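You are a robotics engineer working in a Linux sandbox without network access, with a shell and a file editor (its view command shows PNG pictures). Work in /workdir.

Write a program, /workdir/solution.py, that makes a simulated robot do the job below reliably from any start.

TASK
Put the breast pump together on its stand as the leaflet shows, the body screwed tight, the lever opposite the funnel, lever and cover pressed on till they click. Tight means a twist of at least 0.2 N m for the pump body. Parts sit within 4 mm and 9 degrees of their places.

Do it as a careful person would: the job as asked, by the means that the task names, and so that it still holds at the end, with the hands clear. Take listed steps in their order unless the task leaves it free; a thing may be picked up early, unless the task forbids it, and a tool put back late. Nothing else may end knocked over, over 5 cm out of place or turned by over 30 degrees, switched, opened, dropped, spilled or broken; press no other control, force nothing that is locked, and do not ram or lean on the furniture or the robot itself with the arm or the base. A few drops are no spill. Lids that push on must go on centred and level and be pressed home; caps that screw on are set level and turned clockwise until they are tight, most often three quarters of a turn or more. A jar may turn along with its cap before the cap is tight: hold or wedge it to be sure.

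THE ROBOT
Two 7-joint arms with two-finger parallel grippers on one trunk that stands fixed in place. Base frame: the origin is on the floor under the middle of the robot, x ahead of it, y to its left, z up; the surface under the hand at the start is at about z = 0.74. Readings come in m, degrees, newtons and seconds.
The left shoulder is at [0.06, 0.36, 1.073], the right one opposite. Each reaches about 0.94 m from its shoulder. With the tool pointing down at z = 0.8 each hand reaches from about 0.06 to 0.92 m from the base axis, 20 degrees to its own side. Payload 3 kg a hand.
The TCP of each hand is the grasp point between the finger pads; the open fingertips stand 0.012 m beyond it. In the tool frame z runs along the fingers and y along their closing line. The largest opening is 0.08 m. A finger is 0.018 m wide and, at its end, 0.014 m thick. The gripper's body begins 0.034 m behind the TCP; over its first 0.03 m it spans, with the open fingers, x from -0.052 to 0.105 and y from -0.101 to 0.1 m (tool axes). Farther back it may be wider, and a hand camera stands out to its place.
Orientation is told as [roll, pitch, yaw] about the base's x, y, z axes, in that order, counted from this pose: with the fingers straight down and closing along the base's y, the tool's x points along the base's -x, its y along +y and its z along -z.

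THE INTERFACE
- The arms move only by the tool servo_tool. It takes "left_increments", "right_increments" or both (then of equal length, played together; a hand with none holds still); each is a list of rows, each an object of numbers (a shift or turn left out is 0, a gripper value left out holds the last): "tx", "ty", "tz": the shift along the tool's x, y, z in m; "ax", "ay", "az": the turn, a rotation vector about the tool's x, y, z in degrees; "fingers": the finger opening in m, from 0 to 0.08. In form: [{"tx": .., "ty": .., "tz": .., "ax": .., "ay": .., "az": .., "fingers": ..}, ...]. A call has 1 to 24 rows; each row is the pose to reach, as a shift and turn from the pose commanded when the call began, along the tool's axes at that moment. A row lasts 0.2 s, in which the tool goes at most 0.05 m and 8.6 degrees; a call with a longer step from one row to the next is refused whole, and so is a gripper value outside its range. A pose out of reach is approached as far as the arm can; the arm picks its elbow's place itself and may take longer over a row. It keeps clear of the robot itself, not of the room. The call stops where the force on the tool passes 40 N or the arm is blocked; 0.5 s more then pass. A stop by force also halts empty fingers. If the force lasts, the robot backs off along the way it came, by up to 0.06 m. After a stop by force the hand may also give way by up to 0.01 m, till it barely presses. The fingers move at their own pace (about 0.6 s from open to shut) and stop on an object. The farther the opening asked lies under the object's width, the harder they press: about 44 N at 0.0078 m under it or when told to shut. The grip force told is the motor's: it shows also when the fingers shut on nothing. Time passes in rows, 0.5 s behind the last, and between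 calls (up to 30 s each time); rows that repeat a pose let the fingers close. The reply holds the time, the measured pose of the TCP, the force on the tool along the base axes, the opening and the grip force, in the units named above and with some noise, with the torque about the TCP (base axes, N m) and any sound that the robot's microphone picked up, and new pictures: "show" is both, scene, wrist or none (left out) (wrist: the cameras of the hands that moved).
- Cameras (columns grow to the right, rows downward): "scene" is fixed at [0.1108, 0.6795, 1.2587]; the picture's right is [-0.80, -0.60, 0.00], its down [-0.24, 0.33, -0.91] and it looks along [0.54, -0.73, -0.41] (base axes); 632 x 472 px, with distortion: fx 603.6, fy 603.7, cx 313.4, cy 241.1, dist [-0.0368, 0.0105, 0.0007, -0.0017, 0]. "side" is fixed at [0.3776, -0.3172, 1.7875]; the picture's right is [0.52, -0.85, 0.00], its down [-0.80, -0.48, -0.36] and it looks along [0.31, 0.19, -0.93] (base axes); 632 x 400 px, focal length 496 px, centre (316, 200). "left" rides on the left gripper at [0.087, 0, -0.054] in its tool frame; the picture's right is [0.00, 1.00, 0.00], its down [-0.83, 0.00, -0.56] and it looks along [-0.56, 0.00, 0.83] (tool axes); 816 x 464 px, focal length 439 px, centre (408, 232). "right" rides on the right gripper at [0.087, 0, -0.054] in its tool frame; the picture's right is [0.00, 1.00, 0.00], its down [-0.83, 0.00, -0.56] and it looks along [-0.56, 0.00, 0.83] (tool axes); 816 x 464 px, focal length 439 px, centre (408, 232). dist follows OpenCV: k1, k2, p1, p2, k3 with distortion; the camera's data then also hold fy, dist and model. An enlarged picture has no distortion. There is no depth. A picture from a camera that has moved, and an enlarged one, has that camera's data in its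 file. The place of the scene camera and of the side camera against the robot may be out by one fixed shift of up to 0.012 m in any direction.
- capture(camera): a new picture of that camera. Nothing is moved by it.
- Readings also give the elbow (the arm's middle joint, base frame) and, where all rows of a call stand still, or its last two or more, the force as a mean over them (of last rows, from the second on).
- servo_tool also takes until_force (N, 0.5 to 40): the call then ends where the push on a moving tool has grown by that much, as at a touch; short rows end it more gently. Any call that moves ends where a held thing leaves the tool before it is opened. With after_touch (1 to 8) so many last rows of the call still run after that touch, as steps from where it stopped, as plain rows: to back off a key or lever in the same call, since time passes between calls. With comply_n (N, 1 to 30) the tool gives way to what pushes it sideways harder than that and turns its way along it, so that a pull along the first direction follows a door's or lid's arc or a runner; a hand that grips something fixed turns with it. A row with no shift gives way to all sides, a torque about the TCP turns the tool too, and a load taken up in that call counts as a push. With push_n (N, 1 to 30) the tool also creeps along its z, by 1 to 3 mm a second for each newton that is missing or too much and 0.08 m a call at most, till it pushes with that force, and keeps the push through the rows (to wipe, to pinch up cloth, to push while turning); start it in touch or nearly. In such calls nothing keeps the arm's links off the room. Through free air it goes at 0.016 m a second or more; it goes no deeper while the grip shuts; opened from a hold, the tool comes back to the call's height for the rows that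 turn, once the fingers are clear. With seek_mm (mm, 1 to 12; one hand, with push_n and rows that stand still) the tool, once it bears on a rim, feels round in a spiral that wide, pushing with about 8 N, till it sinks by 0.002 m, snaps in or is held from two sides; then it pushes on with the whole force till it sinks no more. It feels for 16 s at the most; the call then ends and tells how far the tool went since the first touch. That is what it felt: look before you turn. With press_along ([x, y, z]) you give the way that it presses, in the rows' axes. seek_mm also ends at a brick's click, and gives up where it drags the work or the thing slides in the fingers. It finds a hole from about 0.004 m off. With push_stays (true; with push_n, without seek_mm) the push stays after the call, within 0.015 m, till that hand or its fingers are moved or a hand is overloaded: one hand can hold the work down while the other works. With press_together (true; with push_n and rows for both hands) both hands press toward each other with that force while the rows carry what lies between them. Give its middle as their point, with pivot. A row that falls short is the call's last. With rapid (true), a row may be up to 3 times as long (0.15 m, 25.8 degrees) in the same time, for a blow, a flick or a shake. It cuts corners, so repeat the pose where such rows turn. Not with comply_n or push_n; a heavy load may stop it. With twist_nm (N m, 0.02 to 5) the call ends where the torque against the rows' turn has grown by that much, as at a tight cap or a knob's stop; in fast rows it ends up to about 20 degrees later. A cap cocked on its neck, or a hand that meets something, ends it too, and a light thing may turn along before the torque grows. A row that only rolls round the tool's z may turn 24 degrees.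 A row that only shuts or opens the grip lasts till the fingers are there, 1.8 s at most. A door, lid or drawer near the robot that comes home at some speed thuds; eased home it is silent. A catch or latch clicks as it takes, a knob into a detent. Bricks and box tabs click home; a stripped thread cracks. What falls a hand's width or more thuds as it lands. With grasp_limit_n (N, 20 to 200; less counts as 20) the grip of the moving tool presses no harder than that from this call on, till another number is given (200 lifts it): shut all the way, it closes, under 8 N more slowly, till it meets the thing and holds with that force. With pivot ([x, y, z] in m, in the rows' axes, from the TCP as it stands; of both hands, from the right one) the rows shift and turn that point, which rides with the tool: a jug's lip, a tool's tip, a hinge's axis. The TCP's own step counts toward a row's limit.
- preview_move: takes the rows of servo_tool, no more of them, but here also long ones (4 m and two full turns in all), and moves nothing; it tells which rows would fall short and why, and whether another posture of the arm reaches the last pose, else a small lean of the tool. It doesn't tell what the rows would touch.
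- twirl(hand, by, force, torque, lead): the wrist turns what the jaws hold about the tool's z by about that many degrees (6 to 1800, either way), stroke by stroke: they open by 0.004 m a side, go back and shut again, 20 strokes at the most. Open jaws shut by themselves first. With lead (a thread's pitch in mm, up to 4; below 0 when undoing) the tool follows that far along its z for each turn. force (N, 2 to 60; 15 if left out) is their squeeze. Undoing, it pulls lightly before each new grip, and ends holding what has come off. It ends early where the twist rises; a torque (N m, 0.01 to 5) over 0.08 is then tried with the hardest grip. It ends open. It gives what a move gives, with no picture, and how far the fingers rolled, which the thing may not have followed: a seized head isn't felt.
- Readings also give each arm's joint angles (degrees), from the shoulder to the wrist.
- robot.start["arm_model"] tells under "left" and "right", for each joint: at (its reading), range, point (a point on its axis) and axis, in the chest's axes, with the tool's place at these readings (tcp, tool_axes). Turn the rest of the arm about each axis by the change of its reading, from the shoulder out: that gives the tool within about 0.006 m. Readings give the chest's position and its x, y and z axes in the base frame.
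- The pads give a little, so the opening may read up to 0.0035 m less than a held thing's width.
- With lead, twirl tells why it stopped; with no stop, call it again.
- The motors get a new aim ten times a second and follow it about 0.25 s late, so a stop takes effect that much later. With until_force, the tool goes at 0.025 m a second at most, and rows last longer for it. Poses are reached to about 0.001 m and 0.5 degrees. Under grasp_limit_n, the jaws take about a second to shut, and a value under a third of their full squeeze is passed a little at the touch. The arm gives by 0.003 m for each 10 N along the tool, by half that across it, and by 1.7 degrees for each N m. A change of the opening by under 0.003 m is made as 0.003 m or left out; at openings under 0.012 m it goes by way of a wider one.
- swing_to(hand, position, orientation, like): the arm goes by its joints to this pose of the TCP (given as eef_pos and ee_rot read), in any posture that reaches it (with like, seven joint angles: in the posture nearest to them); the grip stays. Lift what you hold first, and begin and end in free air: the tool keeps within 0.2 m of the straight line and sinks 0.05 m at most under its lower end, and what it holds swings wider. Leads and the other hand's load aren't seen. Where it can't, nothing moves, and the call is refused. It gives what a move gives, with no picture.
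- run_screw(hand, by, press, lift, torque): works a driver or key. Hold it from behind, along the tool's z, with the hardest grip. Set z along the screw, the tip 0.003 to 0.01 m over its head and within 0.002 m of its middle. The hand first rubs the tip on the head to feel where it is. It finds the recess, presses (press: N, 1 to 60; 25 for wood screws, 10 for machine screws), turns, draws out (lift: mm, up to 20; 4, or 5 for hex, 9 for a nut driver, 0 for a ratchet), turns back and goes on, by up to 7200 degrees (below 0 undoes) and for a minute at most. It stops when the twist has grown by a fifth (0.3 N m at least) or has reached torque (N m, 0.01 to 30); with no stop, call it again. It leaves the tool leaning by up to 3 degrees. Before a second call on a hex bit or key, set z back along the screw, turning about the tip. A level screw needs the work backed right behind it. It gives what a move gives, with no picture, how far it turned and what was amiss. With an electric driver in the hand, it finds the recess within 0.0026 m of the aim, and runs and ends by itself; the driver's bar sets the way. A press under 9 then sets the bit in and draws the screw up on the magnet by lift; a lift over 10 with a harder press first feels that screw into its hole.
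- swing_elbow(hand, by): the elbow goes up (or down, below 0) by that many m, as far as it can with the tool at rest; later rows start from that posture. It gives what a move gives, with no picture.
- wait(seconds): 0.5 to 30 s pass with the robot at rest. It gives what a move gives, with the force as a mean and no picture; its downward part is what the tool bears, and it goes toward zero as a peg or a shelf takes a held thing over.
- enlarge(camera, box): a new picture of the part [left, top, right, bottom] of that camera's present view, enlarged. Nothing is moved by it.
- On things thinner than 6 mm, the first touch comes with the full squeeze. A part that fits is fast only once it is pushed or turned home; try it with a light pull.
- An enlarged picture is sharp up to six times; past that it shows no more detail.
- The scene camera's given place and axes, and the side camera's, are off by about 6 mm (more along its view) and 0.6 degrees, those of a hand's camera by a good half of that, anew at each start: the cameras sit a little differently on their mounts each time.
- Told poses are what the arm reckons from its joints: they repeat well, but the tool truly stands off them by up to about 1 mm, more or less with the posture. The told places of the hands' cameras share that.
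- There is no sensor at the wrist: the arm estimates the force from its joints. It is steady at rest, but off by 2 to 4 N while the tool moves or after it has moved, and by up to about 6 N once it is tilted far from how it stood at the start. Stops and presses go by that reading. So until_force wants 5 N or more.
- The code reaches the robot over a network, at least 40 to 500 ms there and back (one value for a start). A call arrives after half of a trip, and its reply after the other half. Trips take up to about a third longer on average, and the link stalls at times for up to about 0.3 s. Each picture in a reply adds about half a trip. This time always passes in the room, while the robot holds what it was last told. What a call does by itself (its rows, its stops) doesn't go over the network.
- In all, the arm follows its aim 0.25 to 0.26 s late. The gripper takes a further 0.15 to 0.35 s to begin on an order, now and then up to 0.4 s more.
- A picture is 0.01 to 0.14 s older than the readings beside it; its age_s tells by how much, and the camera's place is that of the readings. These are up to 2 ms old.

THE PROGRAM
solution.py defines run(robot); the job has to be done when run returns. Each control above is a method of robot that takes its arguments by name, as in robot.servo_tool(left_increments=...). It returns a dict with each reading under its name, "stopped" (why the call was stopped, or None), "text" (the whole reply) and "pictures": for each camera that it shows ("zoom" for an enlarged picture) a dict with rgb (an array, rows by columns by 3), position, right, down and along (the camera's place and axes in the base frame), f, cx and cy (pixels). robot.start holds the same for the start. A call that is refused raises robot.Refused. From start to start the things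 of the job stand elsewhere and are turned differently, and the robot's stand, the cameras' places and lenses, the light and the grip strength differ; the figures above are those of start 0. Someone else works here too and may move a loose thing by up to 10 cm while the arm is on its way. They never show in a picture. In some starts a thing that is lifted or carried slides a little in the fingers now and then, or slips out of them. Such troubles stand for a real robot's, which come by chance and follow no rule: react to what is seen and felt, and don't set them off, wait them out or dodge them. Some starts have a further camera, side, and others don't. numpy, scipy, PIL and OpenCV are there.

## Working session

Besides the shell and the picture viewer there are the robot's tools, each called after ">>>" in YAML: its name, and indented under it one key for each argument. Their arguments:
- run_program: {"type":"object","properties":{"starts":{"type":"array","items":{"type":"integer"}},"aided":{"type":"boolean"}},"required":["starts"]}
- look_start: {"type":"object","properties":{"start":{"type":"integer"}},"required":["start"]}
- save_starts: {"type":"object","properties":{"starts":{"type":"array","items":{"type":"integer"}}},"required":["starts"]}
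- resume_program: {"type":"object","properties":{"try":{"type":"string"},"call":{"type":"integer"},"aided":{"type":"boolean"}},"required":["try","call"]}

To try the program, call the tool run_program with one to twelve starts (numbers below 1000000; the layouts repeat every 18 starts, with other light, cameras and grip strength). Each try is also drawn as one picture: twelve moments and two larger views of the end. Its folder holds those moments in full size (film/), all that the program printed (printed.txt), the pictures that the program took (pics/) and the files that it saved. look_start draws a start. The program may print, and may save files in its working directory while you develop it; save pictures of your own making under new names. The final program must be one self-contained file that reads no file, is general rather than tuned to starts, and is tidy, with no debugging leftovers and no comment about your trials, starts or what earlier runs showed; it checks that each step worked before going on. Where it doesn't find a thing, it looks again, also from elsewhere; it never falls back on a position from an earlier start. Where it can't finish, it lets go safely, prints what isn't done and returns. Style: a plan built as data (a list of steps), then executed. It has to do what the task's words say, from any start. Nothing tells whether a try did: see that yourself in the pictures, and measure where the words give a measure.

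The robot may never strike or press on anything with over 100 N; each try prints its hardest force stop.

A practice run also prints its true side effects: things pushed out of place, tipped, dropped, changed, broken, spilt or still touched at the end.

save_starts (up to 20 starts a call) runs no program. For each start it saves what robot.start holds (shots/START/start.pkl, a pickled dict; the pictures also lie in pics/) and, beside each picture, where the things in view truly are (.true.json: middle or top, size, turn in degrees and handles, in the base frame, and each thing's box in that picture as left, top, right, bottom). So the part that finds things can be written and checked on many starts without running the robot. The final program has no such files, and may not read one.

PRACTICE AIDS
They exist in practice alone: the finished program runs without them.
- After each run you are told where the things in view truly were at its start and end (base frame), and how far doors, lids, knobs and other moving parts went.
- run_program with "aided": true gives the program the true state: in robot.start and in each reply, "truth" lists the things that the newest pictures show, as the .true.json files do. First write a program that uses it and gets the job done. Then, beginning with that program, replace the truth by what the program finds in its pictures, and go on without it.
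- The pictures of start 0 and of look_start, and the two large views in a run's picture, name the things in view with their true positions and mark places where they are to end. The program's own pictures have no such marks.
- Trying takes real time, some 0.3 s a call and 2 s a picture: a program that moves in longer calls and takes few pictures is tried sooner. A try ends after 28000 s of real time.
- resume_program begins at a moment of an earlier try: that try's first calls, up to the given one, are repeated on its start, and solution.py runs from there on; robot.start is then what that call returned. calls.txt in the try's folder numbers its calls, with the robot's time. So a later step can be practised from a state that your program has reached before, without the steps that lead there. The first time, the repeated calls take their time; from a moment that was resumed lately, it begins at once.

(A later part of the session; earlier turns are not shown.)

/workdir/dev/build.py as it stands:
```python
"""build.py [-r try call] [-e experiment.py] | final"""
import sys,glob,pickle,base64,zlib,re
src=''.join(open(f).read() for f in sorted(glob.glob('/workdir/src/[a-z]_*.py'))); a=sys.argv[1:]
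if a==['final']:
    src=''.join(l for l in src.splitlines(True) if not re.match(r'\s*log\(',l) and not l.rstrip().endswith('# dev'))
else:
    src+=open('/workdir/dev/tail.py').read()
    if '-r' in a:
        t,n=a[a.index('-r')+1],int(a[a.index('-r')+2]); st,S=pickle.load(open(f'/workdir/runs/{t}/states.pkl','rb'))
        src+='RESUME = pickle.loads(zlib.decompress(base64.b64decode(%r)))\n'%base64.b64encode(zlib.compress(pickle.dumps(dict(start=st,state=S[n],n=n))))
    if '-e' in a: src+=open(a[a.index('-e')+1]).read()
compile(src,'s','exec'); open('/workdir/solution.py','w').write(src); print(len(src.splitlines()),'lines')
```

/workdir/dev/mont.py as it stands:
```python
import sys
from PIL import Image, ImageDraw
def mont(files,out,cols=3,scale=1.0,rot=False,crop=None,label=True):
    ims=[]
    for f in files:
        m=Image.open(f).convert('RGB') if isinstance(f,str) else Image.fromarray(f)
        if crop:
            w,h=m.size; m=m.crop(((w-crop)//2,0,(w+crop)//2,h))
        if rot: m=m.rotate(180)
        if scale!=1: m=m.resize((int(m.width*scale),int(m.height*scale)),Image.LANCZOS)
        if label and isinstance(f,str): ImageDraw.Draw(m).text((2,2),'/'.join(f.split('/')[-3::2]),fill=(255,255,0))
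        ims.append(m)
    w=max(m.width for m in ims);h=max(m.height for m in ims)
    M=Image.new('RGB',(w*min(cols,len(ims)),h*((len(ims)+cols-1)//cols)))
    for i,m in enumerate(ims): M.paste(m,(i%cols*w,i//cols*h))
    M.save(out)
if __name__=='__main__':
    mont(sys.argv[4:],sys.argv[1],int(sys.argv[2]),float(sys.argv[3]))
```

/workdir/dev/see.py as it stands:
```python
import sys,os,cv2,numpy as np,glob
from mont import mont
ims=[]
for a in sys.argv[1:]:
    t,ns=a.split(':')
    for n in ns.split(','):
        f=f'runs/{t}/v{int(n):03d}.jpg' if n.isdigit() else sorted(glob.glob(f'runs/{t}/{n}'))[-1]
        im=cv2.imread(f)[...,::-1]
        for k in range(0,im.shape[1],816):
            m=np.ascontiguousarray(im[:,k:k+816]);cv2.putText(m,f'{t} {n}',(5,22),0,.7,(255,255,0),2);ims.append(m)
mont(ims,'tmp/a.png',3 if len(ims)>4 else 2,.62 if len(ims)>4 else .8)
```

```bash
cd /workdir && cat src/g_scene.py src/f_hand.py
```

```text
# ------------------------------------------------------------------ the bench: what is where, and ways through it

REST = (0.40, 0.44, 1.13)
# Places to look from, for the left hand: x, y, pitch and yaw. The right hand mirrors them.
LOOKOUTS = [(0.38, 0.2, 8, 0), (0.6, 0.2, 10, 70), (0.72, 0.3, 0, 5), (0.68, 0.5, 5, -30), (0.52, 0.52, 8, -90),
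            (0.6, 0.24, 12, -125)]
MORE_LOOKOUTS = [(0.4, 0.25, 10, -75), (0.3, 0.18, 20, -15), (0.33, 0.42, 10, 20), (0.42, 0.4, 5, 95),
                 (0.72, 0.42, 0, 45), (0.72, 0.5, 0, -75)]
OUTWARD = sorted(range(-168, 181, 12), key=abs)
# What is sought, how, and the least merit of a match. What is still missing at the end may have fallen over.
SEARCHES = [(["leaflet"], resting_poses, 1.05), (["block", "post", "stand"], resting_poses, 1.05),
            (list(SHAPES), resting_poses, 1.3), (list(SHAPES), tumbled_poses, 1.0)]


class Bench:
    def __init__(self, robot):
        self.robot, self.clicks = robot, 0
        self.things, self.pump, self.table_top = {}, [], None
        self.hands = left, right = [Hand(self.call, name, robot.start) for name in ("left", "right")]
        left.other, right.other = right, left

    def call(self, control, **arguments):
        try:
            reply = getattr(self.robot, control)(**arguments)
        except self.robot.Refused as refusal:
            raise Refusal(f"{control} was refused: {refusal}") from refusal
        if "out of reach" in reply["text"] and not reply["stopped"]:
            reply["stopped"] = "out of reach"
        for hand in self.hands if "left_eef_pos" in reply else ():
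            hand.read(reply)
            if reply["stopped"]:
                hand.aim = hand.tool
        self.clicks += any(sound in reply["text"].partition("heard")[2] for sound in ("snap", "click"))
        if "left the tool" in (reply["stopped"] or ""):
            self.call("wait", seconds=1)
        for hand in self.hands:
            if hand.load and hand.width < 0.25 * hand.girth:
                raise self.lost(hand.load, "has slipped out of the fingers")
        return reply

    def lost(self, part, how):
        """Forgets where a part is, and returns the setback."""
        name = next(name for name, thing in self.things.items() if thing is part)
        if name not in self.pump:
            del self.things[name]
        for hand in self.hands:
            if hand.load is part:
                hand.forget()
        return Setback(f"the {name} {how}")

    def cloud(self, *without):
        """Points on all that stands on the table."""
        skipped = list(without) + [hand.load for hand in self.hands]
        return np.vstack([np.zeros((1, 3))] + [thing.points for thing in self.things.values() if thing not in skipped])

    def built(self, first=0):
        return [self.things[name] for name in self.pump[first:]]

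    # -------------------------------------------------------------- moving

    def clearances(self, hand, path, obstacles):
        """For each posture, the room round the arm, its gripper and its load."""
        hull = hand.hull()
        points = np.concatenate([hand.arm.spheres(path), carry(hand.arm.tools(path), hull)], axis=1)
        room = np.minimum(obstacles.query(points, distance_upper_bound=0.13)[0], points[..., 2] - TABLE)
        return np.minimum((room - np.r_[Arm.RADII, np.zeros(len(hull))]).min(1), 0.06)

    def waypoints(self, hand, ends):
        """The two postures, some near each of them, and the hand's rest."""
        arm, tools = hand.arm, hand.arm.tools(ends)
        shifted = [arm.solve(poses, ends)[0] for distance in (0.06, 0.13, 0.2, 0.28)
                   for poses in (frame(distance * Z) @ tools, backed(tools, distance))]
        bent = [np.clip(ends + sign * 15 * np.eye(7)[k], arm.low, arm.high) for k in (0, 1, 3, 4, 5) for sign in (-1, 1)]
        return np.vstack([ends, *shifted, *bent, arm.solve(self.rest(hand)[None])[0]])

    def way(self, hand, joints):
        """The corners of a short and clear path to a posture, or None. A leg is checked once it looks best."""
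        obstacles = cKDTree(np.vstack([thinned(self.cloud(), 8 * MM), hand.other.cloud()]))
        stops = self.waypoints(hand, np.array([hand.joints, joints]))
        at_ends = self.clearances(hand, stops[:2], obstacles).min()
        needed = min(0.035, at_ends - 0.2 * abs(at_ends) - 3 * MM)
        costs, checked = 20 + norm(stops - stops[:, None]), set()
        while True:
            route, following = [0], dijkstra(costs, indices=1, return_predecessors=True)[1]
            while following[route[-1]] >= 0:
                route.append(following[route[-1]])
            legs = {tuple(sorted(leg)) for leg in zip(route, route[1:])} - checked
            if not legs:
                return stops[route[1:]] if route[1:] else None
            checked |= legs
            for a, b in legs:
                room = self.clearances(hand, between(stops[a], stops[b], 3), obstacles)
                costs[[a, b], [b, a]] += 300 * np.maximum(0.045 - room, 0).sum() if room.min() >= needed else np.inf

    def travel(self, hand, goal, joints=None, opening=None):
        """Takes a hand to a pose, clear of everything. The other hand makes way if it has to and may."""
        (joints,), (awkward,) = hand.arm.solve(goal[None], joints)
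        if not np.isfinite(awkward):
            raise Setback(f"a place is out of the {hand.name} arm's reach")
        crowded = self.clearances(hand, joints[None], cKDTree(hand.other.cloud()))[0] < 0.055
        path = self.way(hand, joints)
        if (crowded or path is None) and not hand.other.busy:
            was_busy, hand.busy = hand.busy, True
            self.travel(hand.other, self.rest(hand.other))
            hand.busy, path = was_busy, self.way(hand, joints)
        if path is None:
            raise Setback(f"no clear way for the {hand.name} arm")
        for stop in path:
            hand.go(stop)
        hand.move(goal, opening=opening)

    def rest(self, hand):
        return tool_pose(np.multiply(REST, (1, hand.side, 1)))

    def appraise(self, hand, tools, openings, costs, cloud, least=2.5 * MM, run_up=0.045):
        """Adds to each pose's cost what it takes to come at it along the tool's z. Also gives the postures before."""
        joints, costs = np.zeros((len(tools), 7)), np.array(costs, float)
        openings, obstacles = np.broadcast_to(openings, len(tools)), cKDTree(cloud)
        apart = norm(cloud - tools[:, :3, 3].mean(0))
        near = np.vstack([cloud[apart < 0.08], thinned(cloud[(apart >= 0.08) & (apart < 0.235 + run_up)], 7 * MM)])

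        def charge(live, room, floor, scale):
            costs[live] += np.where(room > floor, np.exp((floor - np.maximum(room, floor)) / scale), np.inf)

        live = np.isfinite(costs)
        for room, floor, scale in zip(table_room(tools[live], openings[live]), (2 * MM, 7 * MM), (2 * MM, 8 * MM)):
            charge(live, room, floor, scale)
        live = np.isfinite(costs)
        there, awkward = hand.arm.solve(tools[live])
        joints[live], before = hand.arm.solve(backed(tools[live], HOVER), there)
        costs[live] += (awkward + before) / 2
        spheres = hand.arm.spheres(there)
        room = np.min([obstacles.query(spheres, distance_upper_bound=0.12)[0], spheres[..., 2] - TABLE,
                       norm(spheres - hand.other.arm.points[0]) - Arm.RADII[0] - 0.04], axis=0)
        charge(live, (room - Arm.RADII).min(1), 5 * MM, 0.01)
        for back in np.arange(0, run_up, 0.022):
            live = np.isfinite(costs)
            tips, palm = finger_room(backed(tools[live], back), openings[live], near)
            charge(live, tips, least, 2 * max(least, 0) + MM)
            charge(live, palm, least + 3 * MM, 8 * MM)
        return joints, costs

    # -------------------------------------------------------------- looking

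    def tour(self, lookouts):
        views = []
        for x, y, pitch, yaw in lookouts:
            for hand in self.hands:
                lookout = tool_pose((x, y * hand.side, 1.15), (0, pitch, yaw * hand.side))
                if np.isfinite(hand.arm.solve(lookout[None])[1][0]):
                    self.travel(hand, lookout, opening=0.08)
                    views.append(hand.look())
        return views

    def survey(self):
        """Finds everything anew. The first survey also settles how the cameras sit on the hands."""
        first, views = not self.things, self.tour(LOOKOUTS)
        anchors = [(pad, hand.zoom(pad.points)) for hand in self.hands
                   for pad in fingers(hand.tool, hand.width, PAD)] if first else []
        if not self.recognise(views, anchors):
            self.recognise(views + self.tour(MORE_LOOKOUTS), anchors)

    def recognise(self, views, anchors):
        cameras, before = [hand.camera for hand in self.hands] if anchors else [], self.things
        if anchors:
            fit([], [view for _, view in anchors], reach=10 * MM, cameras=cameras, anchors=anchors, rounds=4)
            for view in views:
                view.play = slack(2, 2, 0.3, 0.3)
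        overview, found = Overview(views), {}
        unmoved = {name: thing for name, thing in before.items() if not overview.misses(thing)}
        for names, guesses, least in SEARCHES:
            missing = [name for name in names if name not in found]
            found |= find(missing, guesses, least, overview, list(found.values()))
            if self.pump and names[-1] == "stand":
                self.follow_stand(found.get("stand"), views)
                found |= {name: before[name] for name in self.pump if overview.misses(before[name]) < 2}
            if anchors and missing and len(found) > 2:
                for view in views:
                    view.play = POSTURE
                fit([([thing], resting_slack(thing)) for thing in found.values()], views, reach=8 * MM, spacing=2,
                    cameras=cameras, anchors=anchors)
        fallen = [name in found and norm(found[name].centre - before[name].centre) > 0.03 for name in self.pump]
        del self.pump[(fallen + [True]).index(True):]
        self.things = {name: thing for name, thing in (unmoved | found).items() if thing.points[:, 2].min() < TABLE + 0.04}
        self.things |= {name: before[name] for name in self.pump}
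        self.table_top = ndimage.distance_transform_edt(overview.top) * CELL
        log("survey", {n: (t.centre * 1000).round().tolist() + [round(angle(t.pose[:3, 2], Z))] for n, t in found.items()}, [difference(np.eye(4), h.camera.mount) for h in self.hands])
        return len(self.things) == len(SHAPES)

    def follow_stand(self, seen, views):
        """Finds what is built again, where the stand has been seen."""
        stand, *column = self.built()
        stand.pose = frame(np.r_[(seen or stand).centre[:2], TABLE])
        if column:
            foot = column[0].pose
            shift = frame((stand.centre - foot[:3, 3]) * (1, 1, 0)) @ upright(foot) @ inv(foot)
            spins = [turn(Z, spin, stand.centre) @ shift for spin in OUTWARD]
            refit(column, IN_STAND, views, [stand], spins if "body" in self.pump else spins[:1], enough=1)

    def close_views(self, hands, points):
        return [hand.zoom(points, 10 * MM, POSTURE if k else FIXED) for k, hand in enumerate(hands)]

    def inspect(self, hand, part):
        """Takes a close look at a part and at what is round it. Tells whether it lies as expected."""
        view, expected = hand.look(), part.pose
        labels = colour_labels(view)
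        for thing in self.things.values():
            if thing is not part and vanished(thing, view, labels):
                log("changed", shot([view], list(self.things.values()), self))
                raise self.lost(thing, "has been moved")
        view, foot = hand.zoom(part.points), frame(np.r_[part.centre[:2], TABLE])
        other_rests = [foot @ turn(Z, spin) @ rest @ inv(part.pose) for rest in part.shape.rests
                       for spin in ([0] if part.shape.round and abs(rest[2, 2]) > 0.999 else AROUND[::2])]
        found = refit([part], resting_slack(part), [view], self.things.values(), nudges(4 * MM))
        if found < 0.5:
            found = refit([part], LYING, [view], self.things.values(), nudges(10 * MM) + other_rests)
        log("inspect", found, part.centre * 1000, shot([view], [part], self))
        if found < 0.38:
            raise self.lost(part, "isn't where it was")
        return close_to(expected, part.pose, 8, 15)

    def watch(self, hand, points, worker_joints, earlier_views):
        """Brings a free hand's camera to where it sees some points past the other arm. Tells if it could."""
        target, worker = points.mean(0), hand.other
        tools = np.array([frame(target) @ turn(Z, around) @ turn(Y, 90 + slope) @ turn(Z, 90) @ frame(-distance * Z)
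                          @ inv(hand.eye) for around in AROUND for slope in (15, 25, 35) for distance in (0.3, 0.37)])
        joints, costs = hand.arm.solve(tools)
        live = np.flatnonzero(np.isfinite(costs))
        room = self.clearances(hand, joints[live], cKDTree(np.vstack([self.cloud(), worker.cloud(worker_joints)])))
        costs[live[room < 0.05]] = np.inf
        working = worker.arm.tools(worker_joints[:1])[0]
        for k in np.flatnonzero(np.isfinite(costs)):
            eye = (tools[k] @ hand.eye)[:3, 3]
            hidden = np.any([thing.hides(points[::25], eye) for thing in gripper(working, worker.width)], axis=0)
            costs[k] += 5 * hidden.mean() + 2 * (unit(eye - target) @ unit((working @ worker.eye)[:3, 3] - target)) ** 2
            costs[k] += 10 * sum(angle(eye - target, view.pose[:3, 3] - target) < 30 for view in earlier_views)
            costs[k] += np.abs(joints[k] - hand.joints).max() / 200
        best = np.argmin(costs)
        log("watch", hand.name, costs[best], tools[best][:3, 3], tool_angles(tools[best]))
        if np.isfinite(costs[best]) and not close_to(hand.tool, tools[best], 25, 4):
            self.travel(hand, tools[best], joints[best], 0.08)
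        return bool(np.isfinite(costs[best]))


# ------------------------------------------------------------------ the hands

HOVER = 0.075


class Setback(Exception):
    """Something didn't go as planned. The step is tried again after a fresh look."""


class Unreachable(Setback):
    """No hand can take a part from where it lies."""


class Refusal(Setback):
    """The robot refused a call, and nothing moved."""


def straight(start, end, stride):
    shift, spin = difference(start, end)
    count = int(max(norm(shift) / stride, norm(spin) / min(8, 600 * stride))) + 1
    return [start @ twist(np.r_[shift, spin * DEG] * (k + 1) / count) for k in range(count)]


def between(start, end, step):
    return np.linspace(start, end, int(np.abs(end - start).max() / step) + 2)[1:]


def close_to(pose, other, millimetres, degrees):
    shift, spin = difference(pose, other)
    return norm(shift) < millimetres * MM and norm(spin) < degrees


class Hand:
    """An arm with its gripper and its camera.

    `aim` is the pose last commanded and `tool` the one read. `load` is the part carried, `hold` its pose in the
    tool's axes, and `girth` the free width of what is gripped. A hand that is `busy` doesn't make way.
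    """

    def __init__(self, call, name, start):
        self.call, self.name, self.side = call, name, 1 if name == "left" else -1
        self.arm = Arm(start["arm_model"][name], frame(start["chest position"], np.transpose(start["chest axes"])))
        self.camera, self.other, self.busy = Camera(), None, False
        self.load, self.hold, self.girth = None, None, 0
        self.read(start)
        self.aim = self.tool
        self.finder = View(start["pictures"][name], self.camera)
        self.eye = inv(self.tool) @ self.finder.told

    def read(self, reply):
        position, angles, self.joints, self.width, self.force, self.torque = (
            np.array(reply[f"{self.name}_{key}"], float)
            for key in ("eef_pos", "ee_rot", "joint angles", "grip_width", "contact_force", "ft_torque"))
        self.force = np.array(reply.get(f"{self.name}_mean force", self.force), float)
        self.tool = tool_pose(position, angles)
        if self.load:
            self.load.pose = self.tool @ self.hold
            if self.load.shape.soft and self.girth > 0.02:
                squeezed = min((self.width + 0.5 * MM) / self.girth, 1)
                self.load.squash = inv(self.hold) @ np.diag([1, squeezed, 1, 1]) @ self.hold

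    def take_on(self, thing):
        self.load, self.hold = thing, inv(self.tool) @ thing.pose

    def forget(self):
        if self.load:
            self.load.squash = np.eye(4)
        self.load = None

    def servo(self, poses, opening=None, **options):
        """Runs through the poses, a row each. Returns why the arm stopped early, or None."""
        for first in range(0, len(poses), 20):
            batch = poses[first:first + 20]
            rows = [dict(zip(("tx", "ty", "tz", "ax", "ay", "az"), np.concatenate(difference(self.aim, pose)).tolist()))
                    for pose in batch]
            if opening is not None:
                rows[0]["fingers"] = float(opening)
            stopped = self.call("servo_tool", **{f"{self.name}_increments": rows}, **options)["stopped"]
            if stopped:
                return stopped
            self.aim = batch[-1]
        return None

    def slide(self, goal, stride=0.03, **options):
        return self.servo(straight(self.aim, goal, stride), **options)

    def move(self, goal, stride=0.03, **options):
        """Goes straight to a pose in free air."""
        for _ in range(3):
            stopped = self.slide(goal, stride, **options)
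            if stopped:
                raise Setback(f"the {self.name} arm was stopped: {stopped}")
            if close_to(self.tool, goal, 2, 1):
                return
            self.servo([self.aim])
            if close_to(self.tool, goal, 2, 1):
                return
            self.aim = self.tool
        if not close_to(self.tool, goal, 5, 2.5):
            raise Setback(f"the {self.name} arm fell short")

    def go(self, joints):
        """Goes to a posture. Rows let the elbow wander when the tool turns far, so such ways are swung."""
        tools = self.arm.tools(between(self.joints, joints, 1.5))
        far = not close_to(self.tool, tools[-1], 500, 20) or abs(joints[2] - self.joints[2]) > 15
        try:
            stopped = self.swing(tools[-1], joints) if far else self.follow(tools)
        except Refusal:
            stopped = self.follow(tools)
        if stopped:
            raise Setback(f"the {self.name} arm was stopped: {stopped}")

    def swing(self, tool, joints):
        stopped = self.call("swing_to", hand=self.name, position=tool[:3, 3].tolist(),
                            orientation=tool_angles(tool).tolist(), like=joints.tolist())["stopped"]
        self.aim = self.tool if stopped else tool
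        return stopped

    def follow(self, tools):
        rows = [self.aim]
        for tool, following in zip(tools, [*tools[1:], None]):
            if following is None or not close_to(rows[-1], following, 39, 7.9):
                rows += straight(rows[-1], tool, 0.04)
        return self.servo(rows[1:])

    def grip(self, girth, shape):
        self.girth = girth
        self.servo([self.aim], 0, grasp_limit_n=30 if shape.soft else 200)

    def open(self, width):
        self.forget()
        self.girth = 0
        self.servo([self.aim], width)

    def draw_back(self, distance):
        self.slide(self.arm.behind(self.aim, self.joints, 0.02)[0], 0.01)
        self.slide(self.arm.behind(self.aim, self.joints, distance - 0.02)[0])
        self.busy = False

    def let_go(self, distance=HOVER, opening=0):
        """Takes the strain off the arm, opens the fingers and draws them back."""
        if not close_to(self.aim, self.tool, 1, 1):
            self.slide(self.tool, 3 * MM)
        self.open(max(opening, eased(self.girth), eased(self.width + 2 * MM)))
        self.draw_back(distance)

    def hull(self):
        """Points on the gripper and its load, in the tool's axes."""
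        points = [thing.points for thing in gripper(np.eye(4), self.width)]
        if self.load:
            points.append(carry(self.hold, self.load.shape.points))
        return thinned(np.vstack(points), 0.02)

    def cloud(self, joints=None):
        """Points on the whole arm, as it stands or in another posture."""
        joints = np.atleast_2d(self.joints if joints is None else joints)
        ball = unit(np.array([corner for corner in box(*[(-1, 0, 1)] * 3) if any(corner)], float))
        links = self.arm.spheres(joints)[:, :, None] + Arm.RADII[:, None, None] * ball
        return np.vstack([links.reshape(-1, 3), carry(self.arm.tools(joints), self.hull()).reshape(-1, 3)])

    def unseen(self, shape, grasps):
        """For each grasp, the share of the shape that would be out of the camera's view."""
        local = carry(inv(grasps @ self.eye), shape.points[::len(shape.points) // 40])
        return (np.abs(local[..., :2]) * self.finder.f > local[..., 2:] * self.finder.size / 2).any(-1).mean(1)

    def as_view(self, picture, play):
        return View(picture, self.camera, fingers(self.tool, self.width) + gripper(self.other.tool, self.other.width), play)

    def look(self):
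        return self.as_view(self.call("capture", camera=self.name)["pictures"][self.name], POSTURE)

    def zoom(self, points, border=12 * MM, play=FIXED):
        """An enlarged view of some points."""
        self.finder.told, self.finder.nudge, size = self.tool @ self.eye, np.eye(4), self.finder.size
        pixels, depth = self.finder.project(points)
        spread = border * self.finder.f / np.median(depth)
        low, high = np.clip(pixels.min(0) - spread, 0, size), np.clip(pixels.max(0) + spread, 0, size)
        span = size * np.clip(((high - low) / size).max(), 1 / 6, 1)
        corner = np.clip((low + high - span) / 2, 0, size - span)
        reply = self.call("enlarge", camera=self.name, box=np.r_[corner, corner + span].astype(int).tolist())
        return self.as_view(reply["pictures"]["zoom"], play)
```

```bash
cd /workdir && cat src/e_arm.py src/b_shapes.py src/c_fit.py
```

```text
# ------------------------------------------------------------------ reach and clearance

FINGERS_DOWN = np.diag([-1.0, 1.0, -1.0])
EASY = np.array([0, 0, 0, 110, 0, 55, -45.0])
FUSS = np.array([1 / 150, 0, 1 / 45, 1 / 150, 1 / 90, 1 / 90, 1 / 220])


def tool_pose(position, angles=(0, 0, 0)):
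    return frame(position, Rotation.from_euler("xyz", angles, degrees=True).as_matrix() @ FINGERS_DOWN)


def tool_angles(pose):
    return Rotation.from_matrix(pose[:3, :3] @ FINGERS_DOWN).as_euler("xyz", degrees=True)


def backed(tools, distance):
    return tools @ frame(-distance * Z)


class Arm:
    """The arm's kinematics, for stacks of postures in degrees."""
    RADII = np.array([125, 90] + [70] * 2 + [65] * 4 + [58] * 3 + [52] * 2) * MM

    def __init__(self, model, chest):
        self.at = np.array(model["at"], float)
        self.low, self.high = np.array(model["range"], float).T + [[6], [-6]]
        self.low[3] = max(self.low[3], 40)
        self.points, self.axes = carry(chest, np.array(model["point"])), unit(np.array(model["axis"]) @ chest[:3, :3].T)
        self.tool = chest @ frame(model["tcp"], Rotation.from_matrix(np.transpose(model["tool_axes"])).as_matrix())
        self.roll = np.sign(self.axes[6] @ self.tool[:3, 2])

    def chain(self, joints):
        pose = np.tile(np.eye(4), (len(joints), 1, 1))
        points, axes = [], []
        for point, axis, change in zip(self.points, self.axes, (joints - self.at).T * DEG):
            points.append(spot(pose, point))
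            axes.append(pose[:, :3, :3] @ axis)
            spin = np.zeros((4, 4))
            spin[:3] = np.c_[np.cross(np.eye(3), axis), np.cross(point, axis)]
            pose = pose @ (np.eye(4) + np.multiply.outer(np.sin(change), spin)
                           + np.multiply.outer(1 - np.cos(change), spin @ spin))
        return np.stack(points, 1), np.stack(axes, 1), pose @ self.tool

    def tools(self, joints):
        return self.chain(joints)[2]

    def roll_room(self, joints, way):
        """How many degrees the wrist can still roll: way is 1 for clockwise, as seen along the tool, or -1."""
        return self.high[6] - joints[..., 6] if way * self.roll > 0 else joints[..., 6] - self.low[6]

    def spheres(self, joints):
        points, axes, tools = self.chain(joints)
        shoulder, bend, elbow, wrist = (points[:, k] for k in (0, 2, 3, 5))
        forearm = axes[:, 4] * ((elbow - wrist) * axes[:, 4]).sum(1, keepdims=True)
        return np.stack([shoulder, (shoulder + bend) / 2, bend, elbow]
                        + [wrist + share * forearm for share in (0.8, 0.6, 0.4, 0.2)]
                        + [wrist + side * axes[:, 5] for side in (-0.05, 0, 0.05)]
                        + [spot(tools, -back * Z) for back in (0.16, 0.215)], 1)

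    def gaps(self, joints, cloud):
        """For each posture, the least distance from the arm's links to a cloud of points."""
        return (cKDTree(cloud).query(self.spheres(joints))[0] - self.RADII).min(1)

    def solve(self, tools, near=None):
        """Postures that reach the poses, and their awkwardness: infinite for a pose out of reach."""
        joints = np.array(np.broadcast_to(EASY if near is None else near, (len(tools), 7)), float)
        if not len(tools):
            return joints, np.zeros(0)
        if near is None:
            joints[:, 0] = bearing(spot(tools, -0.2 * Z) - self.points[0]) * np.sign(self.axes[0, 2])
        for lap in range(45 if near is None else 12):
            points, axes, now = self.chain(joints)
            swing = Rotation.from_matrix(tools[:, :3, :3] @ np.swapaxes(now[:, :3, :3], 1, 2)).as_rotvec()
            miss = np.c_[(tools - now)[:, :3, 3] / 0.3, swing]
            slopes = np.concatenate([np.cross(axes, now[:, None, :3, 3] - points) / 0.3, axes], axis=2)
            wish = (EASY - joints) * FUSS ** 2 * 1200 * DEG * (near is None and lap < 38)
            wish[:, 6] = 0
            rest = miss - np.einsum("nji,nj->ni", slopes, wish)
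            pull = np.linalg.solve(np.swapaxes(slopes, 1, 2) @ slopes + 0.003 * np.eye(6), rest[..., None])
            step = (wish + (slopes @ pull)[..., 0]) / DEG
            step *= np.minimum(1, 20 / (np.abs(step).max(1, keepdims=True) + 1e-9))
            if near is None and lap < 3:
                step = np.outer((swing * axes[:, 6]).sum(1) / DEG, np.eye(7)[6])
            joints[:, :6] = np.clip(joints + step, self.low, self.high)[:, :6]
            joints[:, 6] += step[:, 6]
            if near is None:
                joints[:, 6] = EASY[6] + wrap(joints[:, 6] - EASY[6])
        spare = np.minimum(joints - self.low, self.high - joints)
        cost = (((joints - EASY) * FUSS) ** 2).sum(1) + 2 * np.exp(-np.abs(spare) / 10).sum(1)
        return joints, np.where((norm(miss) < 0.004) & (spare[:, 6] >= 0), cost, np.inf)

    def toward(self, tool, near, shift):
        """A pose shifted as far along a way as the arm reaches, and the posture there."""
        tools = np.array([frame(share * shift) @ tool for share in np.linspace(1, 0, 11)])
        joints, costs = self.solve(tools, near)
        k = np.argmax(np.r_[np.isfinite(costs[:-1]), True])
        return tools[k], joints[k]

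    def behind(self, tool, near, distance):
        return self.toward(tool, near, -distance * tool[:3, 2])


def finger_room(tools, widths, cloud):
    """The least distances from the fingers, and from the rest of the gripper, to a cloud of points."""
    room = np.full((2, len(tools)), 0.05)
    widths = np.broadcast_to(widths, len(tools))
    for k, back in enumerate(inv(tools)):
        local = carry(back, cloud)
        local = local[(local[:, 2] < 0.03) & (np.abs(local[:, 1]) < 0.15)]
        if len(local):
            room[1, k] = PALM.field(local).min()
            local[:, 1] = np.abs(local[:, 1]) - widths[k] / 2
            room[0, k] = FINGER.field(local).min()
    return room


def table_room(tools, widths):
    """The heights over the table of the fingers, and of the rest of the gripper."""
    up, height = tools[:, 2, :3].copy(), tools[:, 2, 3] - TABLE
    palm = (up @ np.vstack(PALM.chunks).T).min(1)
    up[:, 1] = -np.abs(up[:, 1])
    return height + [(up @ np.vstack(FINGER.chunks).T).min(1) + up[:, 1] * widths / 2, palm]


def thinned(points, spacing):
    return points[np.unique((points / spacing).round() @ (1, 1e4, 1e8), return_index=True)[1]]


# ------------------------------------------------------------------ ways to hold the parts

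AROUND = np.arange(0, 360, 15)
SPINS = np.array([turn(Z, around) for around in np.arange(0, 360, 7.5)])
ANY_PITCH = tuple(range(-165, 181, 15))
ACROSS = tuple(pitch for pitch in ANY_PITCH if 60 <= abs(pitch) <= 120)


def grip_pose(height, around, pitch, depth):
    return backed(frame(height * MM * Z) @ turn(Z, around) @ turn(Y, 180 + pitch), depth * MM)


@dataclass
class Band:
    """A girdle by which a part can be held, in mm. Up to `seat` degrees of pitch it serves to fit the part.

    The fingers close across the girdle or, if `rim` gives its radius, on its two faces.
    """
    height: float
    width: float
    seat: float = -1
    cost: float = 0
    depths: tuple = (3.5, 7)
    place: np.ndarray = field(default_factory=lambda: np.eye(4))
    play: float = 1.5
    pitches: tuple = ANY_PITCH
    rim: float = 0

    def poses(self, pitch, depth):
        if self.rim:
            edge = frame((self.rim * MM, 0, self.height * MM)) @ turn(X, 90 * np.sign(pitch))
            return SPINS @ edge @ grip_pose(0, 0, abs(pitch), depth)
        return self.place @ SPINS @ grip_pose(self.height, 0, pitch, depth)


def on_handle(x, z, lean, cost=1.5):
    place = frame(np.array([x, 0, z]) * MM) @ turn(Y, lean)
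    return Band(0, 8.2, cost=cost, depths=(5, 8), place=place, play=2.5, pitches=ACROSS)


def on_rim(radius, low, high, cost=1.5):
    return Band((low + high) / 2, high - low, cost=cost, depths=(0, 6), pitches=ACROSS, rim=radius)


BANDS = {
    "stand": [Band(35, 64, seat=45)],
    "bottle": [Band(88.5, 37, seat=30), Band(59, 53, seat=60, cost=0.5), Band(40, 53), Band(15, 53, cost=0.3)],
    "valve": [Band(20, 16, seat=30, depths=(7, 8.5)), Band(13, 36, cost=0.5), Band(5, 30.4, cost=0.3)],
    "body": [Band(66, 50, seat=0), Band(64, 50, cost=0.2), Band(8.5, 46.8), Band(35, 26, cost=0.2),
             Band(-10, 26.8, cost=0.6, place=PORT), on_rim(21, 0, 18), on_rim(21, 57, 80)],
    "diaphragm": [Band(20.5, 43, seat=15, depths=(8.5,)), Band(20, 43), Band(7, 36.4, cost=0.3)],
    "stem": [Band(34, 12, seat=45), Band(20, 12, cost=0.2), Band(1.5, 26.6, cost=1)],
    "lever": [Band(11, 51, seat=0), on_handle(-59.5, -25, 9), on_handle(-61, -40, 0), on_handle(-60.5, -52, 0),
              on_handle(-62, -63, 11, 2), on_handle(-62, -63, 23, 3), on_handle(-53, -1, 26, 2),
              on_handle(-61, -40, -12, 2.5), on_rim(23, 0, 22.8, 0)],
    "funnel": [Band(56.5, 55.8, seat=0, depths=(8.5,)), Band(52, 59.8, cost=1.2), Band(20, 25), Band(9, 19.6, cost=0.3)],
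    "cushion": [Band(41, 48.8, seat=15, depths=(8.5,)), Band(41, 48.8, cost=0.5), Band(7, 13.6, cost=0.3)],
    "cover": [Band(17, 18, seat=15, depths=(5.5, 7.5)), Band(20, 18, cost=0.3), Band(7, 62, cost=0.5, depths=(7, 9.5))],
}


@dataclass
class Grasps:
    """Tool poses in a part's axes. They come in runs that differ only by the turn round the band."""
    poses: np.ndarray
    widths: np.ndarray
    costs: np.ndarray
    seating: np.ndarray


def opened(width):
    return np.minimum(width + 14 * MM, 0.08)


def eased(width):
    return np.minimum(width + 8 * MM, 0.08)


@cache
def grasps_of(name):
    shape, runs = SHAPES[name], []
    for band_ in BANDS[name]:
        for pitch, depth in itertools.product(band_.pitches, band_.depths):
            poses = band_.poses(pitch, depth)
            tried, width = poses[:1] if shape.round else poses, band_.width * MM
            fits = finger_room(tried, width + 2 * band_.play * MM, shape.points)[0] > 0
            for back in (0, 0.012, 0.03):
                room = finger_room(backed(tried[fits], back), opened(width), shape.points)
                fits[fits] = (room[0] > 0) & (room[1] > 4 * MM)
            cost = np.where(fits, band_.cost + 0.1 * (depth - band_.depths[0]), np.inf)
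            seating = (pitch / 20) ** 2 if abs(pitch) <= band_.seat else np.inf
            if fits.any():
                runs.append((poses, *(np.full(len(poses), value) for value in (width, cost, seating))))
    return Grasps(*(np.concatenate(column) for column in zip(*runs)))


# ------------------------------------------------------------------ the parts

PORT = frame(np.array([52, 0, 69.2]) * MM) @ turn(Y, 45)
HANDLE = [(-23.2, 15.9), (-37, 15.1), (-48.8, 7), (-57, -9.6), (-61, -33.6), (-60.5, -55), (-63.7, -72)]

SHAPES = {
    "leaflet": Shape([Hull(box((-96, -92), (-210, 210), (3,)) + box((64, 68), (-210, 210), (265,))),
                      Hull(box((-94, 96), (-210, 210), (0, 2)))], "white", round=False, step=6 * MM),
    "block": Shape([Hull(box((-28, 28), (-90, 90), (0, 22)))], "wood", round=False, step=3 * MM),
    "post": Shape([Hull(box((-34, 34), (-38, 38), (0, 8))), Lathe([(0, 8), (21, 8), (21, 92), (19.5, 94), (0, 94)])],
                  "wood", round=False, step=2.5 * MM),
    "stand": Shape([Lathe([(0, 0), (57.8, 0), (57.9, 6.5), (32, 10), (32, 44.6), (30.8, 46), (29.5, 46), (27.1, 42.5),
                           (27.1, 12), (0, 12)])], "purple", step=3 * MM),
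    "bottle": Shape([Lathe([(0, 0), (23.5, 0), (26.5, 3.3), (26.5, 68.5), (25.2, 71.5), (18.5, 80), (18.5, 94), (16, 94),
                            (16, 80), (0, 80)])], "white", soft=True),
    "valve": Shape([Lathe([(0, 0), (13.7, 0), (15.2, 2), (15.2, 12), (18, 12), (18, 14), (8, 14), (8, 23.5), (5.9, 24),
                           (5.9, 3), (0, 3)])], "yellow", step=1.5 * MM),
    "body": Shape([Lathe([(20, 0), (23.4, 0), (23.4, 16.7), (22, 18), (13, 18), (13, 58), (25, 58), (25, 70), (22, 70),
                          (22, 80), (18.9, 80), (18.9, 62), (9, 62), (9, 16), (20, 16)]),
                   Lathe([(0, -56.5), (12.5, -56.5), (12.5, -20), (13.4, -20), (13.4, 0), (11.7, 0), (10.1, -2.5),
                          (10.1, -20), (0, -20)], PORT)], "white", round=False),
    "diaphragm": Shape([Lathe([(0, 0), (16.3, 0), (18.2, 2.5), (18.2, 16), (21.5, 16), (21.5, 23), (20.5, 24),
                               (16.4, 24), (14, 19.7), (14, 4.3), (0, 4.3)])], "green", soft=True),
    "stem": Shape([Lathe([(0, 0), (13.3, 0), (13.3, 3), (6, 3), (6, 41.2), (3.7, 45.7), (0, 45.7)])],
                  "yellow", step=1.5 * MM),
    "lever": Shape([Lathe([(23.4, 0), (25.5, 0), (25.5, 21.3), (24, 22.8), (6.8, 22.8), (6.8, 19), (22.3, 19), (22.3, 2)])]
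                   + band(HANDLE, 8.2, 16), "purple", round=False),
    "funnel": Shape([Lathe([(7.4, 0), (8.5, 0), (9.8, 2), (9.8, 18), (12.5, 18), (12.5, 30.5), (27.9, 51), (29.9, 51),
                            (29.9, 53), (27.9, 53), (27.9, 59), (26, 59), (26, 53), (7.4, 29)])], "white"),
    "cushion": Shape([Lathe([(4.5, 0), (5.9, 0), (6.8, 1.6), (6.8, 14), (24.4, 37.4), (24.4, 44), (22, 44), (22, 40),
                             (4.5, 17)])], "pink", soft=True),
    "cover": Shape([Lathe([(28.5, 0), (31, 0), (31, 9), (30, 10), (9, 10), (9, 22), (7.5, 24), (0, 24), (0, 7),
                           (28.5, 7)])], "white"),
}
FIXTURES = ("leaflet", "block", "post")
PERCHES = {"lever": [frame((21 * MM, 0, 75 * MM))]}

# The gripper in the tool's axes. A finger is drawn with its pad at y = 0.
PAD = Shape([Hull(box((-8.4, 8.4), (0, 9.5), (-5.2, 9.7)) + box((-6.1, 6.1), (0, 9.5), (12,)))], step=0.7 * MM)
FINGER = Shape([Hull(box((-9, 9), (0, 14.5), (-5.5, 10)) + box((-7, 7), (0, 14.5), (12,))),
                Hull(box((-9, 9), (8.5, 16), (-5.5,)) + box((-10.5, 10.5), (12, 26), (-21, -36)))])
PALM = Shape([Hull(box((-18, 18), (-101, 101), (-34,)) + box((-27, 27), (-104, 104), (-80, -102))),
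              Hull(box((-53, -27), (-22, 22), (-84, -44))),
              Hull(box((72,), (-14, 14), (-62,)) + box((94,), (-14, 14), (-46,)) + box((108,), (-14, 14), (-67,))
                   + box((87,), (-14, 14), (-83,))),
              Hull(box((82,), (-7, 7), (-76, -64)) + box((25,), (-7, 7), (-102, -90))),
              Lathe([(0, -150), (46, -150), (46, -100), (33, -92), (0, -92)]),
              Hull(box((-25, 25), (-90, 90), (-135, -102)))], step=4 * MM)


def fingers(tool, width, shape=FINGER):
    return [Thing(shape, tool @ turn(Z, side) @ frame(Y * width / 2)) for side in (0, 180)]


def gripper(tool, width):
    return fingers(tool, width) + [Thing(PALM, tool)]


# ------------------------------------------------------------------ fitting outlines to pictures

def slack(shift, rise, lean, spin):
    """How far a pose is expected to be off: sideways and upward in mm, leaning and spinning in degrees."""
    return np.array([shift * MM, shift * MM, rise * MM, lean * DEG, lean * DEG, spin * DEG])


FIXED = slack(1e-3, 1e-3, 1e-3, 1e-3)
STANDING = slack(8, 0.4, 0.2, 15)
LYING = slack(8, 1.5, 4, 15)
LOOSE = slack(5, 5, 8, 8)
IN_STAND = slack(3, 0.7, 1, 8)
ON_SEAT = slack(2, 3, 3, 8)
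POSTURE = slack(0.5, 0.5, 0.06, 0.06)
MOUNT = slack(4, 4, 0.5, 0.5)


@dataclass(eq=False)
class Camera:
    """Holds the correction from a camera's told pose to its true one."""
    mount: np.ndarray = field(default_factory=lambda: np.eye(4))


class View:
    def __init__(self, picture, camera, blockers=(), play=POSTURE):
        self.picture, self.camera, self.blockers, self.play = picture, camera, list(blockers), play
        self.f, self.middle = picture["f"], np.array([picture["cx"], picture["cy"]]) - 0.5
        axes = Rotation.from_matrix(np.c_[picture["right"], picture["down"], picture["along"]]).as_matrix()
        self.told = frame(picture["position"], axes)
        self.size = np.array(picture["rgb"].shape[1::-1])
        self.nudge = np.eye(4)

    @property
    def pose(self):
        return self.told @ self.camera.mount @ self.nudge

    @cached_property
    def tones(self):
        return np.log(cv2.GaussianBlur(np.asarray(self.picture["rgb"], np.float32), (0, 0), 0.7) + 120)

    @cached_property
    def grain(self):
        return np.median(norm(self.tones[2::4, ::4] - self.tones[:-2:4, ::4]))

    def project(self, points):
        local = carry(inv(self.pose), np.atleast_2d(points))
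        depth = np.maximum(local[:, 2], 1e-3)
        return self.middle + self.f * local[:, :2] / depth[:, None], depth

    def covers(self, pixels, border=3):
        return ((pixels > border) & (pixels < self.size - 1 - border)).all(-1)


class Trace:
    """A thing's outline in one view, and the picture's edges found across it."""

    def __init__(self, thing, view, others, reach, spacing=1):
        self.thing, self.view = thing, view
        eye, form = view.pose[:3, 3], thing.pose @ thing.squash
        local, tangents = thing.shape.outline(spot(inv(form), eye), spacing)
        points = carry(form, local)
        pixels, depth = view.project(points)
        along = view.project(carry(form, local + tangents * 0.1 * MM))[0] - pixels
        seen = np.flatnonzero(view.covers(pixels) & (norm(along) * depth > 0.02 * MM * view.f))
        for other in view.blockers + [t for t in others if t is not thing]:
            if len(seen):
                seen = seen[~other.hides(points[seen] + unit(eye - points[seen]) * MM, eye)]
        self.local, self.pixels = carry(thing.squash, local[seen]), pixels[seen]
        self.across = unit(along[seen])[:, ::-1] * [1, -1]
        self.scale = depth[seen] / view.f
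        if len(seen):
            self.offsets, self.strength = self.edges(int(np.clip(reach / np.median(self.scale), 5, 70)))

    def edges(self, span, keep=6):
        steps = np.arange(-span - 2, span + 3)
        line = self.pixels[:, None] + steps[:, None] * self.across[:, None]
        sideways = (self.across[:, ::-1] * [1, -1] * np.clip(0.35 * MM / self.scale, 0.5, 2)[:, None])[:, None]
        tones = np.mean([cv2.remap(self.view.tones, (line + k * sideways).astype(np.float32), None, cv2.INTER_CUBIC,
                                   borderMode=cv2.BORDER_REPLICATE) for k in range(-2, 3)], axis=0)
        slope = norm(tones[:, 2:] - tones[:, :-2])
        low, mid, high = slope[:, :-2], slope[:, 1:-1], slope[:, 2:]
        floor = 3 * self.view.grain + 0.012 + 0.35 * ndimage.maximum_filter1d(mid, 9, axis=1)
        strength = np.where((mid > low) & (mid >= high), mid ** 3 / (mid ** 3 + floor ** 3), 0)
        offsets = steps[2:-2] + np.clip(0.5 * (high - low) / np.maximum(2 * mid - low - high, 1e-9), -0.5, 0.5)
        best = np.argsort(-strength, axis=1)[:, :keep]
        return np.take_along_axis(offsets, best, 1), np.take_along_axis(strength, best, 1)

    def misses(self, blur):
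        """The outline's points now, how far the edges lie from them, and how well each edge matches."""
        points = carry(self.thing.pose, self.local)
        pixels = self.view.project(points)[0]
        moved = ((pixels - self.pixels) * self.across).sum(1)
        miss = (self.offsets - moved[:, None]) * self.scale[:, None]
        blur = np.hypot(blur, 0.5 * self.scale)
        return points, pixels, miss, self.strength * np.exp(-0.5 * (miss / blur[:, None]) ** 2), blur

    def pull(self, blur):
        points, pixels, miss, match, blur = self.misses(blur)
        total = match.sum(1)
        slant = ((pixels - self.view.middle) * self.across).sum(1) / self.view.f
        direction = np.c_[self.across, -slant] @ self.view.pose[:3, :3].T
        return points, direction, (match * miss).sum(1) / (total + 1e-9), 0.15 * total / (total + 0.15) / blur ** 2

    def support(self):
        return self.misses(0.4 * MM)[3].max(1)


def fit(groups, views, others=(), reach=6 * MM, spacing=1, cameras=(), anchors=(), rounds=3):
    """Moves groups of things, given as (things, slack), till their outlines lie on the views' edges.

    Listed cameras have their mounts corrected too; anchors are (thing, view) pairs known to be in place.
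    Returns the traces of the things.
    """
    owner = {thing: k for k, (things, _) in enumerate(groups) for thing in things}
    blocks = list(range(len(groups))) + list(views) + list(cameras)
    columns = {block: np.arange(6 * k, 6 * k + 6) for k, block in enumerate(blocks)}
    prior = np.concatenate([s for _, s in groups] + [v.play for v in views] + [MOUNT] * len(cameras)) ** -2.0
    gone = np.zeros(len(prior))
    scene = list(owner) + [thing for thing in others if thing not in owner]
    for view in views:
        view.nudge = np.eye(4)
    for lap in range(rounds):
        span = max(reach / 2 ** lap, 1.5 * MM)
        traces = [Trace(thing, view, scene, span, spacing) for thing in owner for view in views
                  if view.covers(view.project(thing.shape.points[::40] @ thing.pose[:3, :3].T + thing.pose[:3, 3])[0]).any()]
        traces = [t for t in traces + [Trace(thing, view, (), span) for thing, view in anchors] if len(t.local) > 5]
        for blur in np.geomspace(span / 2.5, max(span / 10, 0.2 * MM), 7):
            pivots = [things[0].centre for things, _ in groups]
            matrix, vector = np.diag(prior), -prior * gone
            for k, (things, _) in enumerate(groups):
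                if all(thing.shape.round for thing in things):
                    spin = np.r_[0, 0, 0, things[0].pose[:3, 2]]
                    matrix[np.ix_(columns[k], columns[k])] += 1e7 * np.outer(spin, spin)
            for trace in traces:
                points, direction, miss, weight = trace.pull(blur)
                eye = trace.view.pose
                by_eye = -np.c_[direction @ eye[:3, :3], np.cross(points - eye[:3, 3], direction) @ eye[:3, :3]]
                terms = {trace.view.camera: by_eye, trace.view: by_eye}
                if trace.thing in owner:
                    terms[owner[trace.thing]] = np.c_[direction, np.cross(points - pivots[owner[trace.thing]], direction)]
                used = np.concatenate([columns[block] for block in terms if block in columns])
                slopes = np.hstack([term for block, term in terms.items() if block in columns])
                matrix[np.ix_(used, used)] += slopes.T @ (slopes * weight[:, None])
                vector[used] += slopes.T @ (weight * miss)
            step = 1.4 * np.linalg.solve(matrix, vector)
            gone += step
            for thing, k in owner.items():
                thing.pose = twist(step[columns[k]], pivots[k]) @ thing.pose
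            for view in views:
                view.nudge = view.nudge @ twist(step[columns[view]])
            for camera in cameras:
                camera.mount = camera.mount @ twist(step[columns[camera]])
    return traces


def support(traces, things):
    """The share of the things' visible outlines that lies on edges."""
    matches = np.concatenate([np.zeros(3)] + [trace.support() for trace in traces if trace.thing in things])
    return matches.mean()


def nudges(size):
    return [np.eye(4)] + [frame(sign * size * axis) for axis in (X, Y) for sign in (-1, 1)]


def refit(things, play, views, others, changes, enough=0.6):
    """Fits a group from several changes of its pose, till one is supported well enough; keeps the best."""
    starts, best = [thing.pose for thing in things], (-1, None)
    for change, reach in [(changes[0], 2.5 * MM)] + [(change, 6 * MM) for change in changes]:
        for thing, start in zip(things, starts):
            thing.pose = change @ start
        found = support(fit([(things, play)], views, others, reach), things)
        if found > best[0] + 0.025:
            best = found, [thing.pose for thing in things]
        if best[0] > enough:
            break
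    for thing, pose in zip(things, best[1]):
        thing.pose = pose
    return best[0]
```

```bash
cd /workdir && python3 dev/build.py && cat dev/rg.sh && dev/rg.sh 031_start51 425 560 | cut -c1-260; ls runs/031_start51 | head -100 | tr '\n' ' '
```

```text
2203 lines
#!/bin/bash
# rg.sh try from to [width]
awk -v a=$2 -v b=$3 '/^#/{n=substr($1,2)+0} n>=a&&n<=b' /workdir/runs/$1/log.txt | grep -v ' find (' | cut -c1-${4:-170}
#427 734s watch right 0.453 [0.62 -0.21 1.04] [0 -30.8 105]
#431 738s review funnel 0.695 (0.672) [-0.6 0.42 0.68] 1 v431.jpg
#431 738s STEP insert cushion 0
#431 738s fetch cushion left 1.7 0.0488 [-0 0 49.5] [0 -0 -1] (1.58 inf)
#436 746s inspect 0.865 [710 205.1 762.2] v436.jpg
#439 754s grip 21 48.8 [0 -0.18 -0.68] 25.2
#442 757s in hand 0.706 [-1.36 1.03 1.03] [0.2 0.26 0] v442.jpg
#445 764s brace right -258 12 3.78 [31.6]
#450 775s grip 51.4 53 [-0.11 -0.3 -0.16] 24.9
#452 777s in hand 0.688 [1 -0.4 -1.5] [-1.5 -1.9 0] v452.jpg
#452 777s measure (0.683) pump [-2 0.8 0.2] [0.31 0.34 -0.57] 0.704 hold [-1.2 0.4 1.7] v452.jpg
#452 777s line up [-2.3 -1.9 -7.9] [2 1.6 -0]
#454 779s in hand 0.684 [0.21 0.64 -0.28] [0.28 0.06 0.01] v454.jpg
#454 779s measure (0.688) pump [0.29 -0.16 -0.21] [0.08 -0.1 -0.03] 0.684 hold [0.41 0.54 0.22] v454.jpg
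#454 779s line up [-0.26 -0.47 -0.6] [-0.23 -0.05 -0]
#456 785s TEXT servo_tool stopped in row 12 (left hand): the force on the tool changed by as much as was asked; the commanded pose now lies on the row's line, as far alon
#456 785s push 6.87 0 give 0 [0.2 2.2 11.2] 33.1
#456 785s pushed 0 [13 5.8 0.9]
#457 787s SETBACK the cushion has slipped out of the fingers
#502 857s survey leaflet(946 23 873 0) block(609 225 751 0) post(690 -319 787 0) stand(649 -41 763 0) bottle(650 -40 799 0) valve(649 -40 846 1) body(632 -39 873 1) diaph
#538 936s survey leaflet(947 23 873 1) block(609 225 751 0) post(690 -319 787 0) stand(649 -41 763 0) bottle(650 -40 800 0) valve(649 -40 846 1) body(632 -40 873 1) diaph
#538 936s STEP insert cushion 1
#540 972s watch right 0.498 [0.64 -0.26 1.07] [0 -30.8 105]
#544 976s review cushion 0.365 (0.617 0.613 [-0.34 1.25 0.48]) [0.9 4.8 1.2] 0.586 v544.jpg
#544 976s watch right 1 [0.51 -0.29 1.03] [0 -40.8 75]
#548 983s review cushion 0.295 (0.603 0.588 [-0.36 0.57 0.21]) [0.7 4.6 2] 0.565 v548.jpg
#548 983s watch right 1.27 [0.7 -0.11 1.07] [0 -20.8 150]
#552 993s review cushion 0.304 (0.59 0.562 [-0.4 0.72 0.44]) [0.6 5 2.1] 0.587 v552.jpg
#554 1004s brace right 88.6 6 3.75 [31.6]
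#559 1015s grip 51 53 [0.05 0.53 -0.48] 25.1
#560 1018s TEXT servo_tool stopped in row 9 (left hand): the force on the tool changed by as much as was asked; the commanded pose now lies on the row's line, as far alon
#560 1018s push 1.25 0 give 0 [-0.62 -0.88 1.26] 35.2
calls.txt film.png log.txt printed.txt solution.py states.pkl v044.jpg v050.jpg v060.jpg v064.jpg v070.jpg v077.jpg v080.jpg v087.jpg v092.jpg v098.jpg v1001.jpg v1005.jpg v1009.jpg v104.jpg v1093.jpg v1097.jpg v1101.jpg v112.jpg v115.jpg v1185.jpg v1189.jpg v1193.jpg v123.jpg v1277.jpg v1281.jpg v1285.jpg v130.jpg v134.jpg v140.jpg v147.jpg v155.jpg v162.jpg v165.jpg v172.jpg v177.jpg v182.jpg v194.jpg v206.jpg v218.jpg v230.jpg v242.jpg v268.jpg v273.jpg v281.jpg v286.jpg v292.jpg v300.jpg v303.jpg v309.jpg v314.jpg v319.jpg v325.jpg v331.jpg v334.jpg v340.jpg v345.jpg v349.jpg v355.jpg v362.jpg v370.jpg v378.jpg v381.jpg v393.jpg v398.jpg v404.jpg v413.jpg v415.jpg v421.jpg v431.jpg v436.jpg v442.jpg v452.jpg v454.jpg v544.jpg v548.jpg v552.jpg v571.jpg v575.jpg v579.jpg v600.jpg v604.jpg v608.jpg v629.jpg v633.jpg v637.jpg v738.jpg v742.jpg v746.jpg v764.jpg v768.jpg v772.jpg v856.jpg v860.jpg v864.jpg 
```

```bash
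cd /workdir && rm -f tmp/a.png && python3 dev/see.py 031_start51:442,454,544,548
```

```text
(no output)
```

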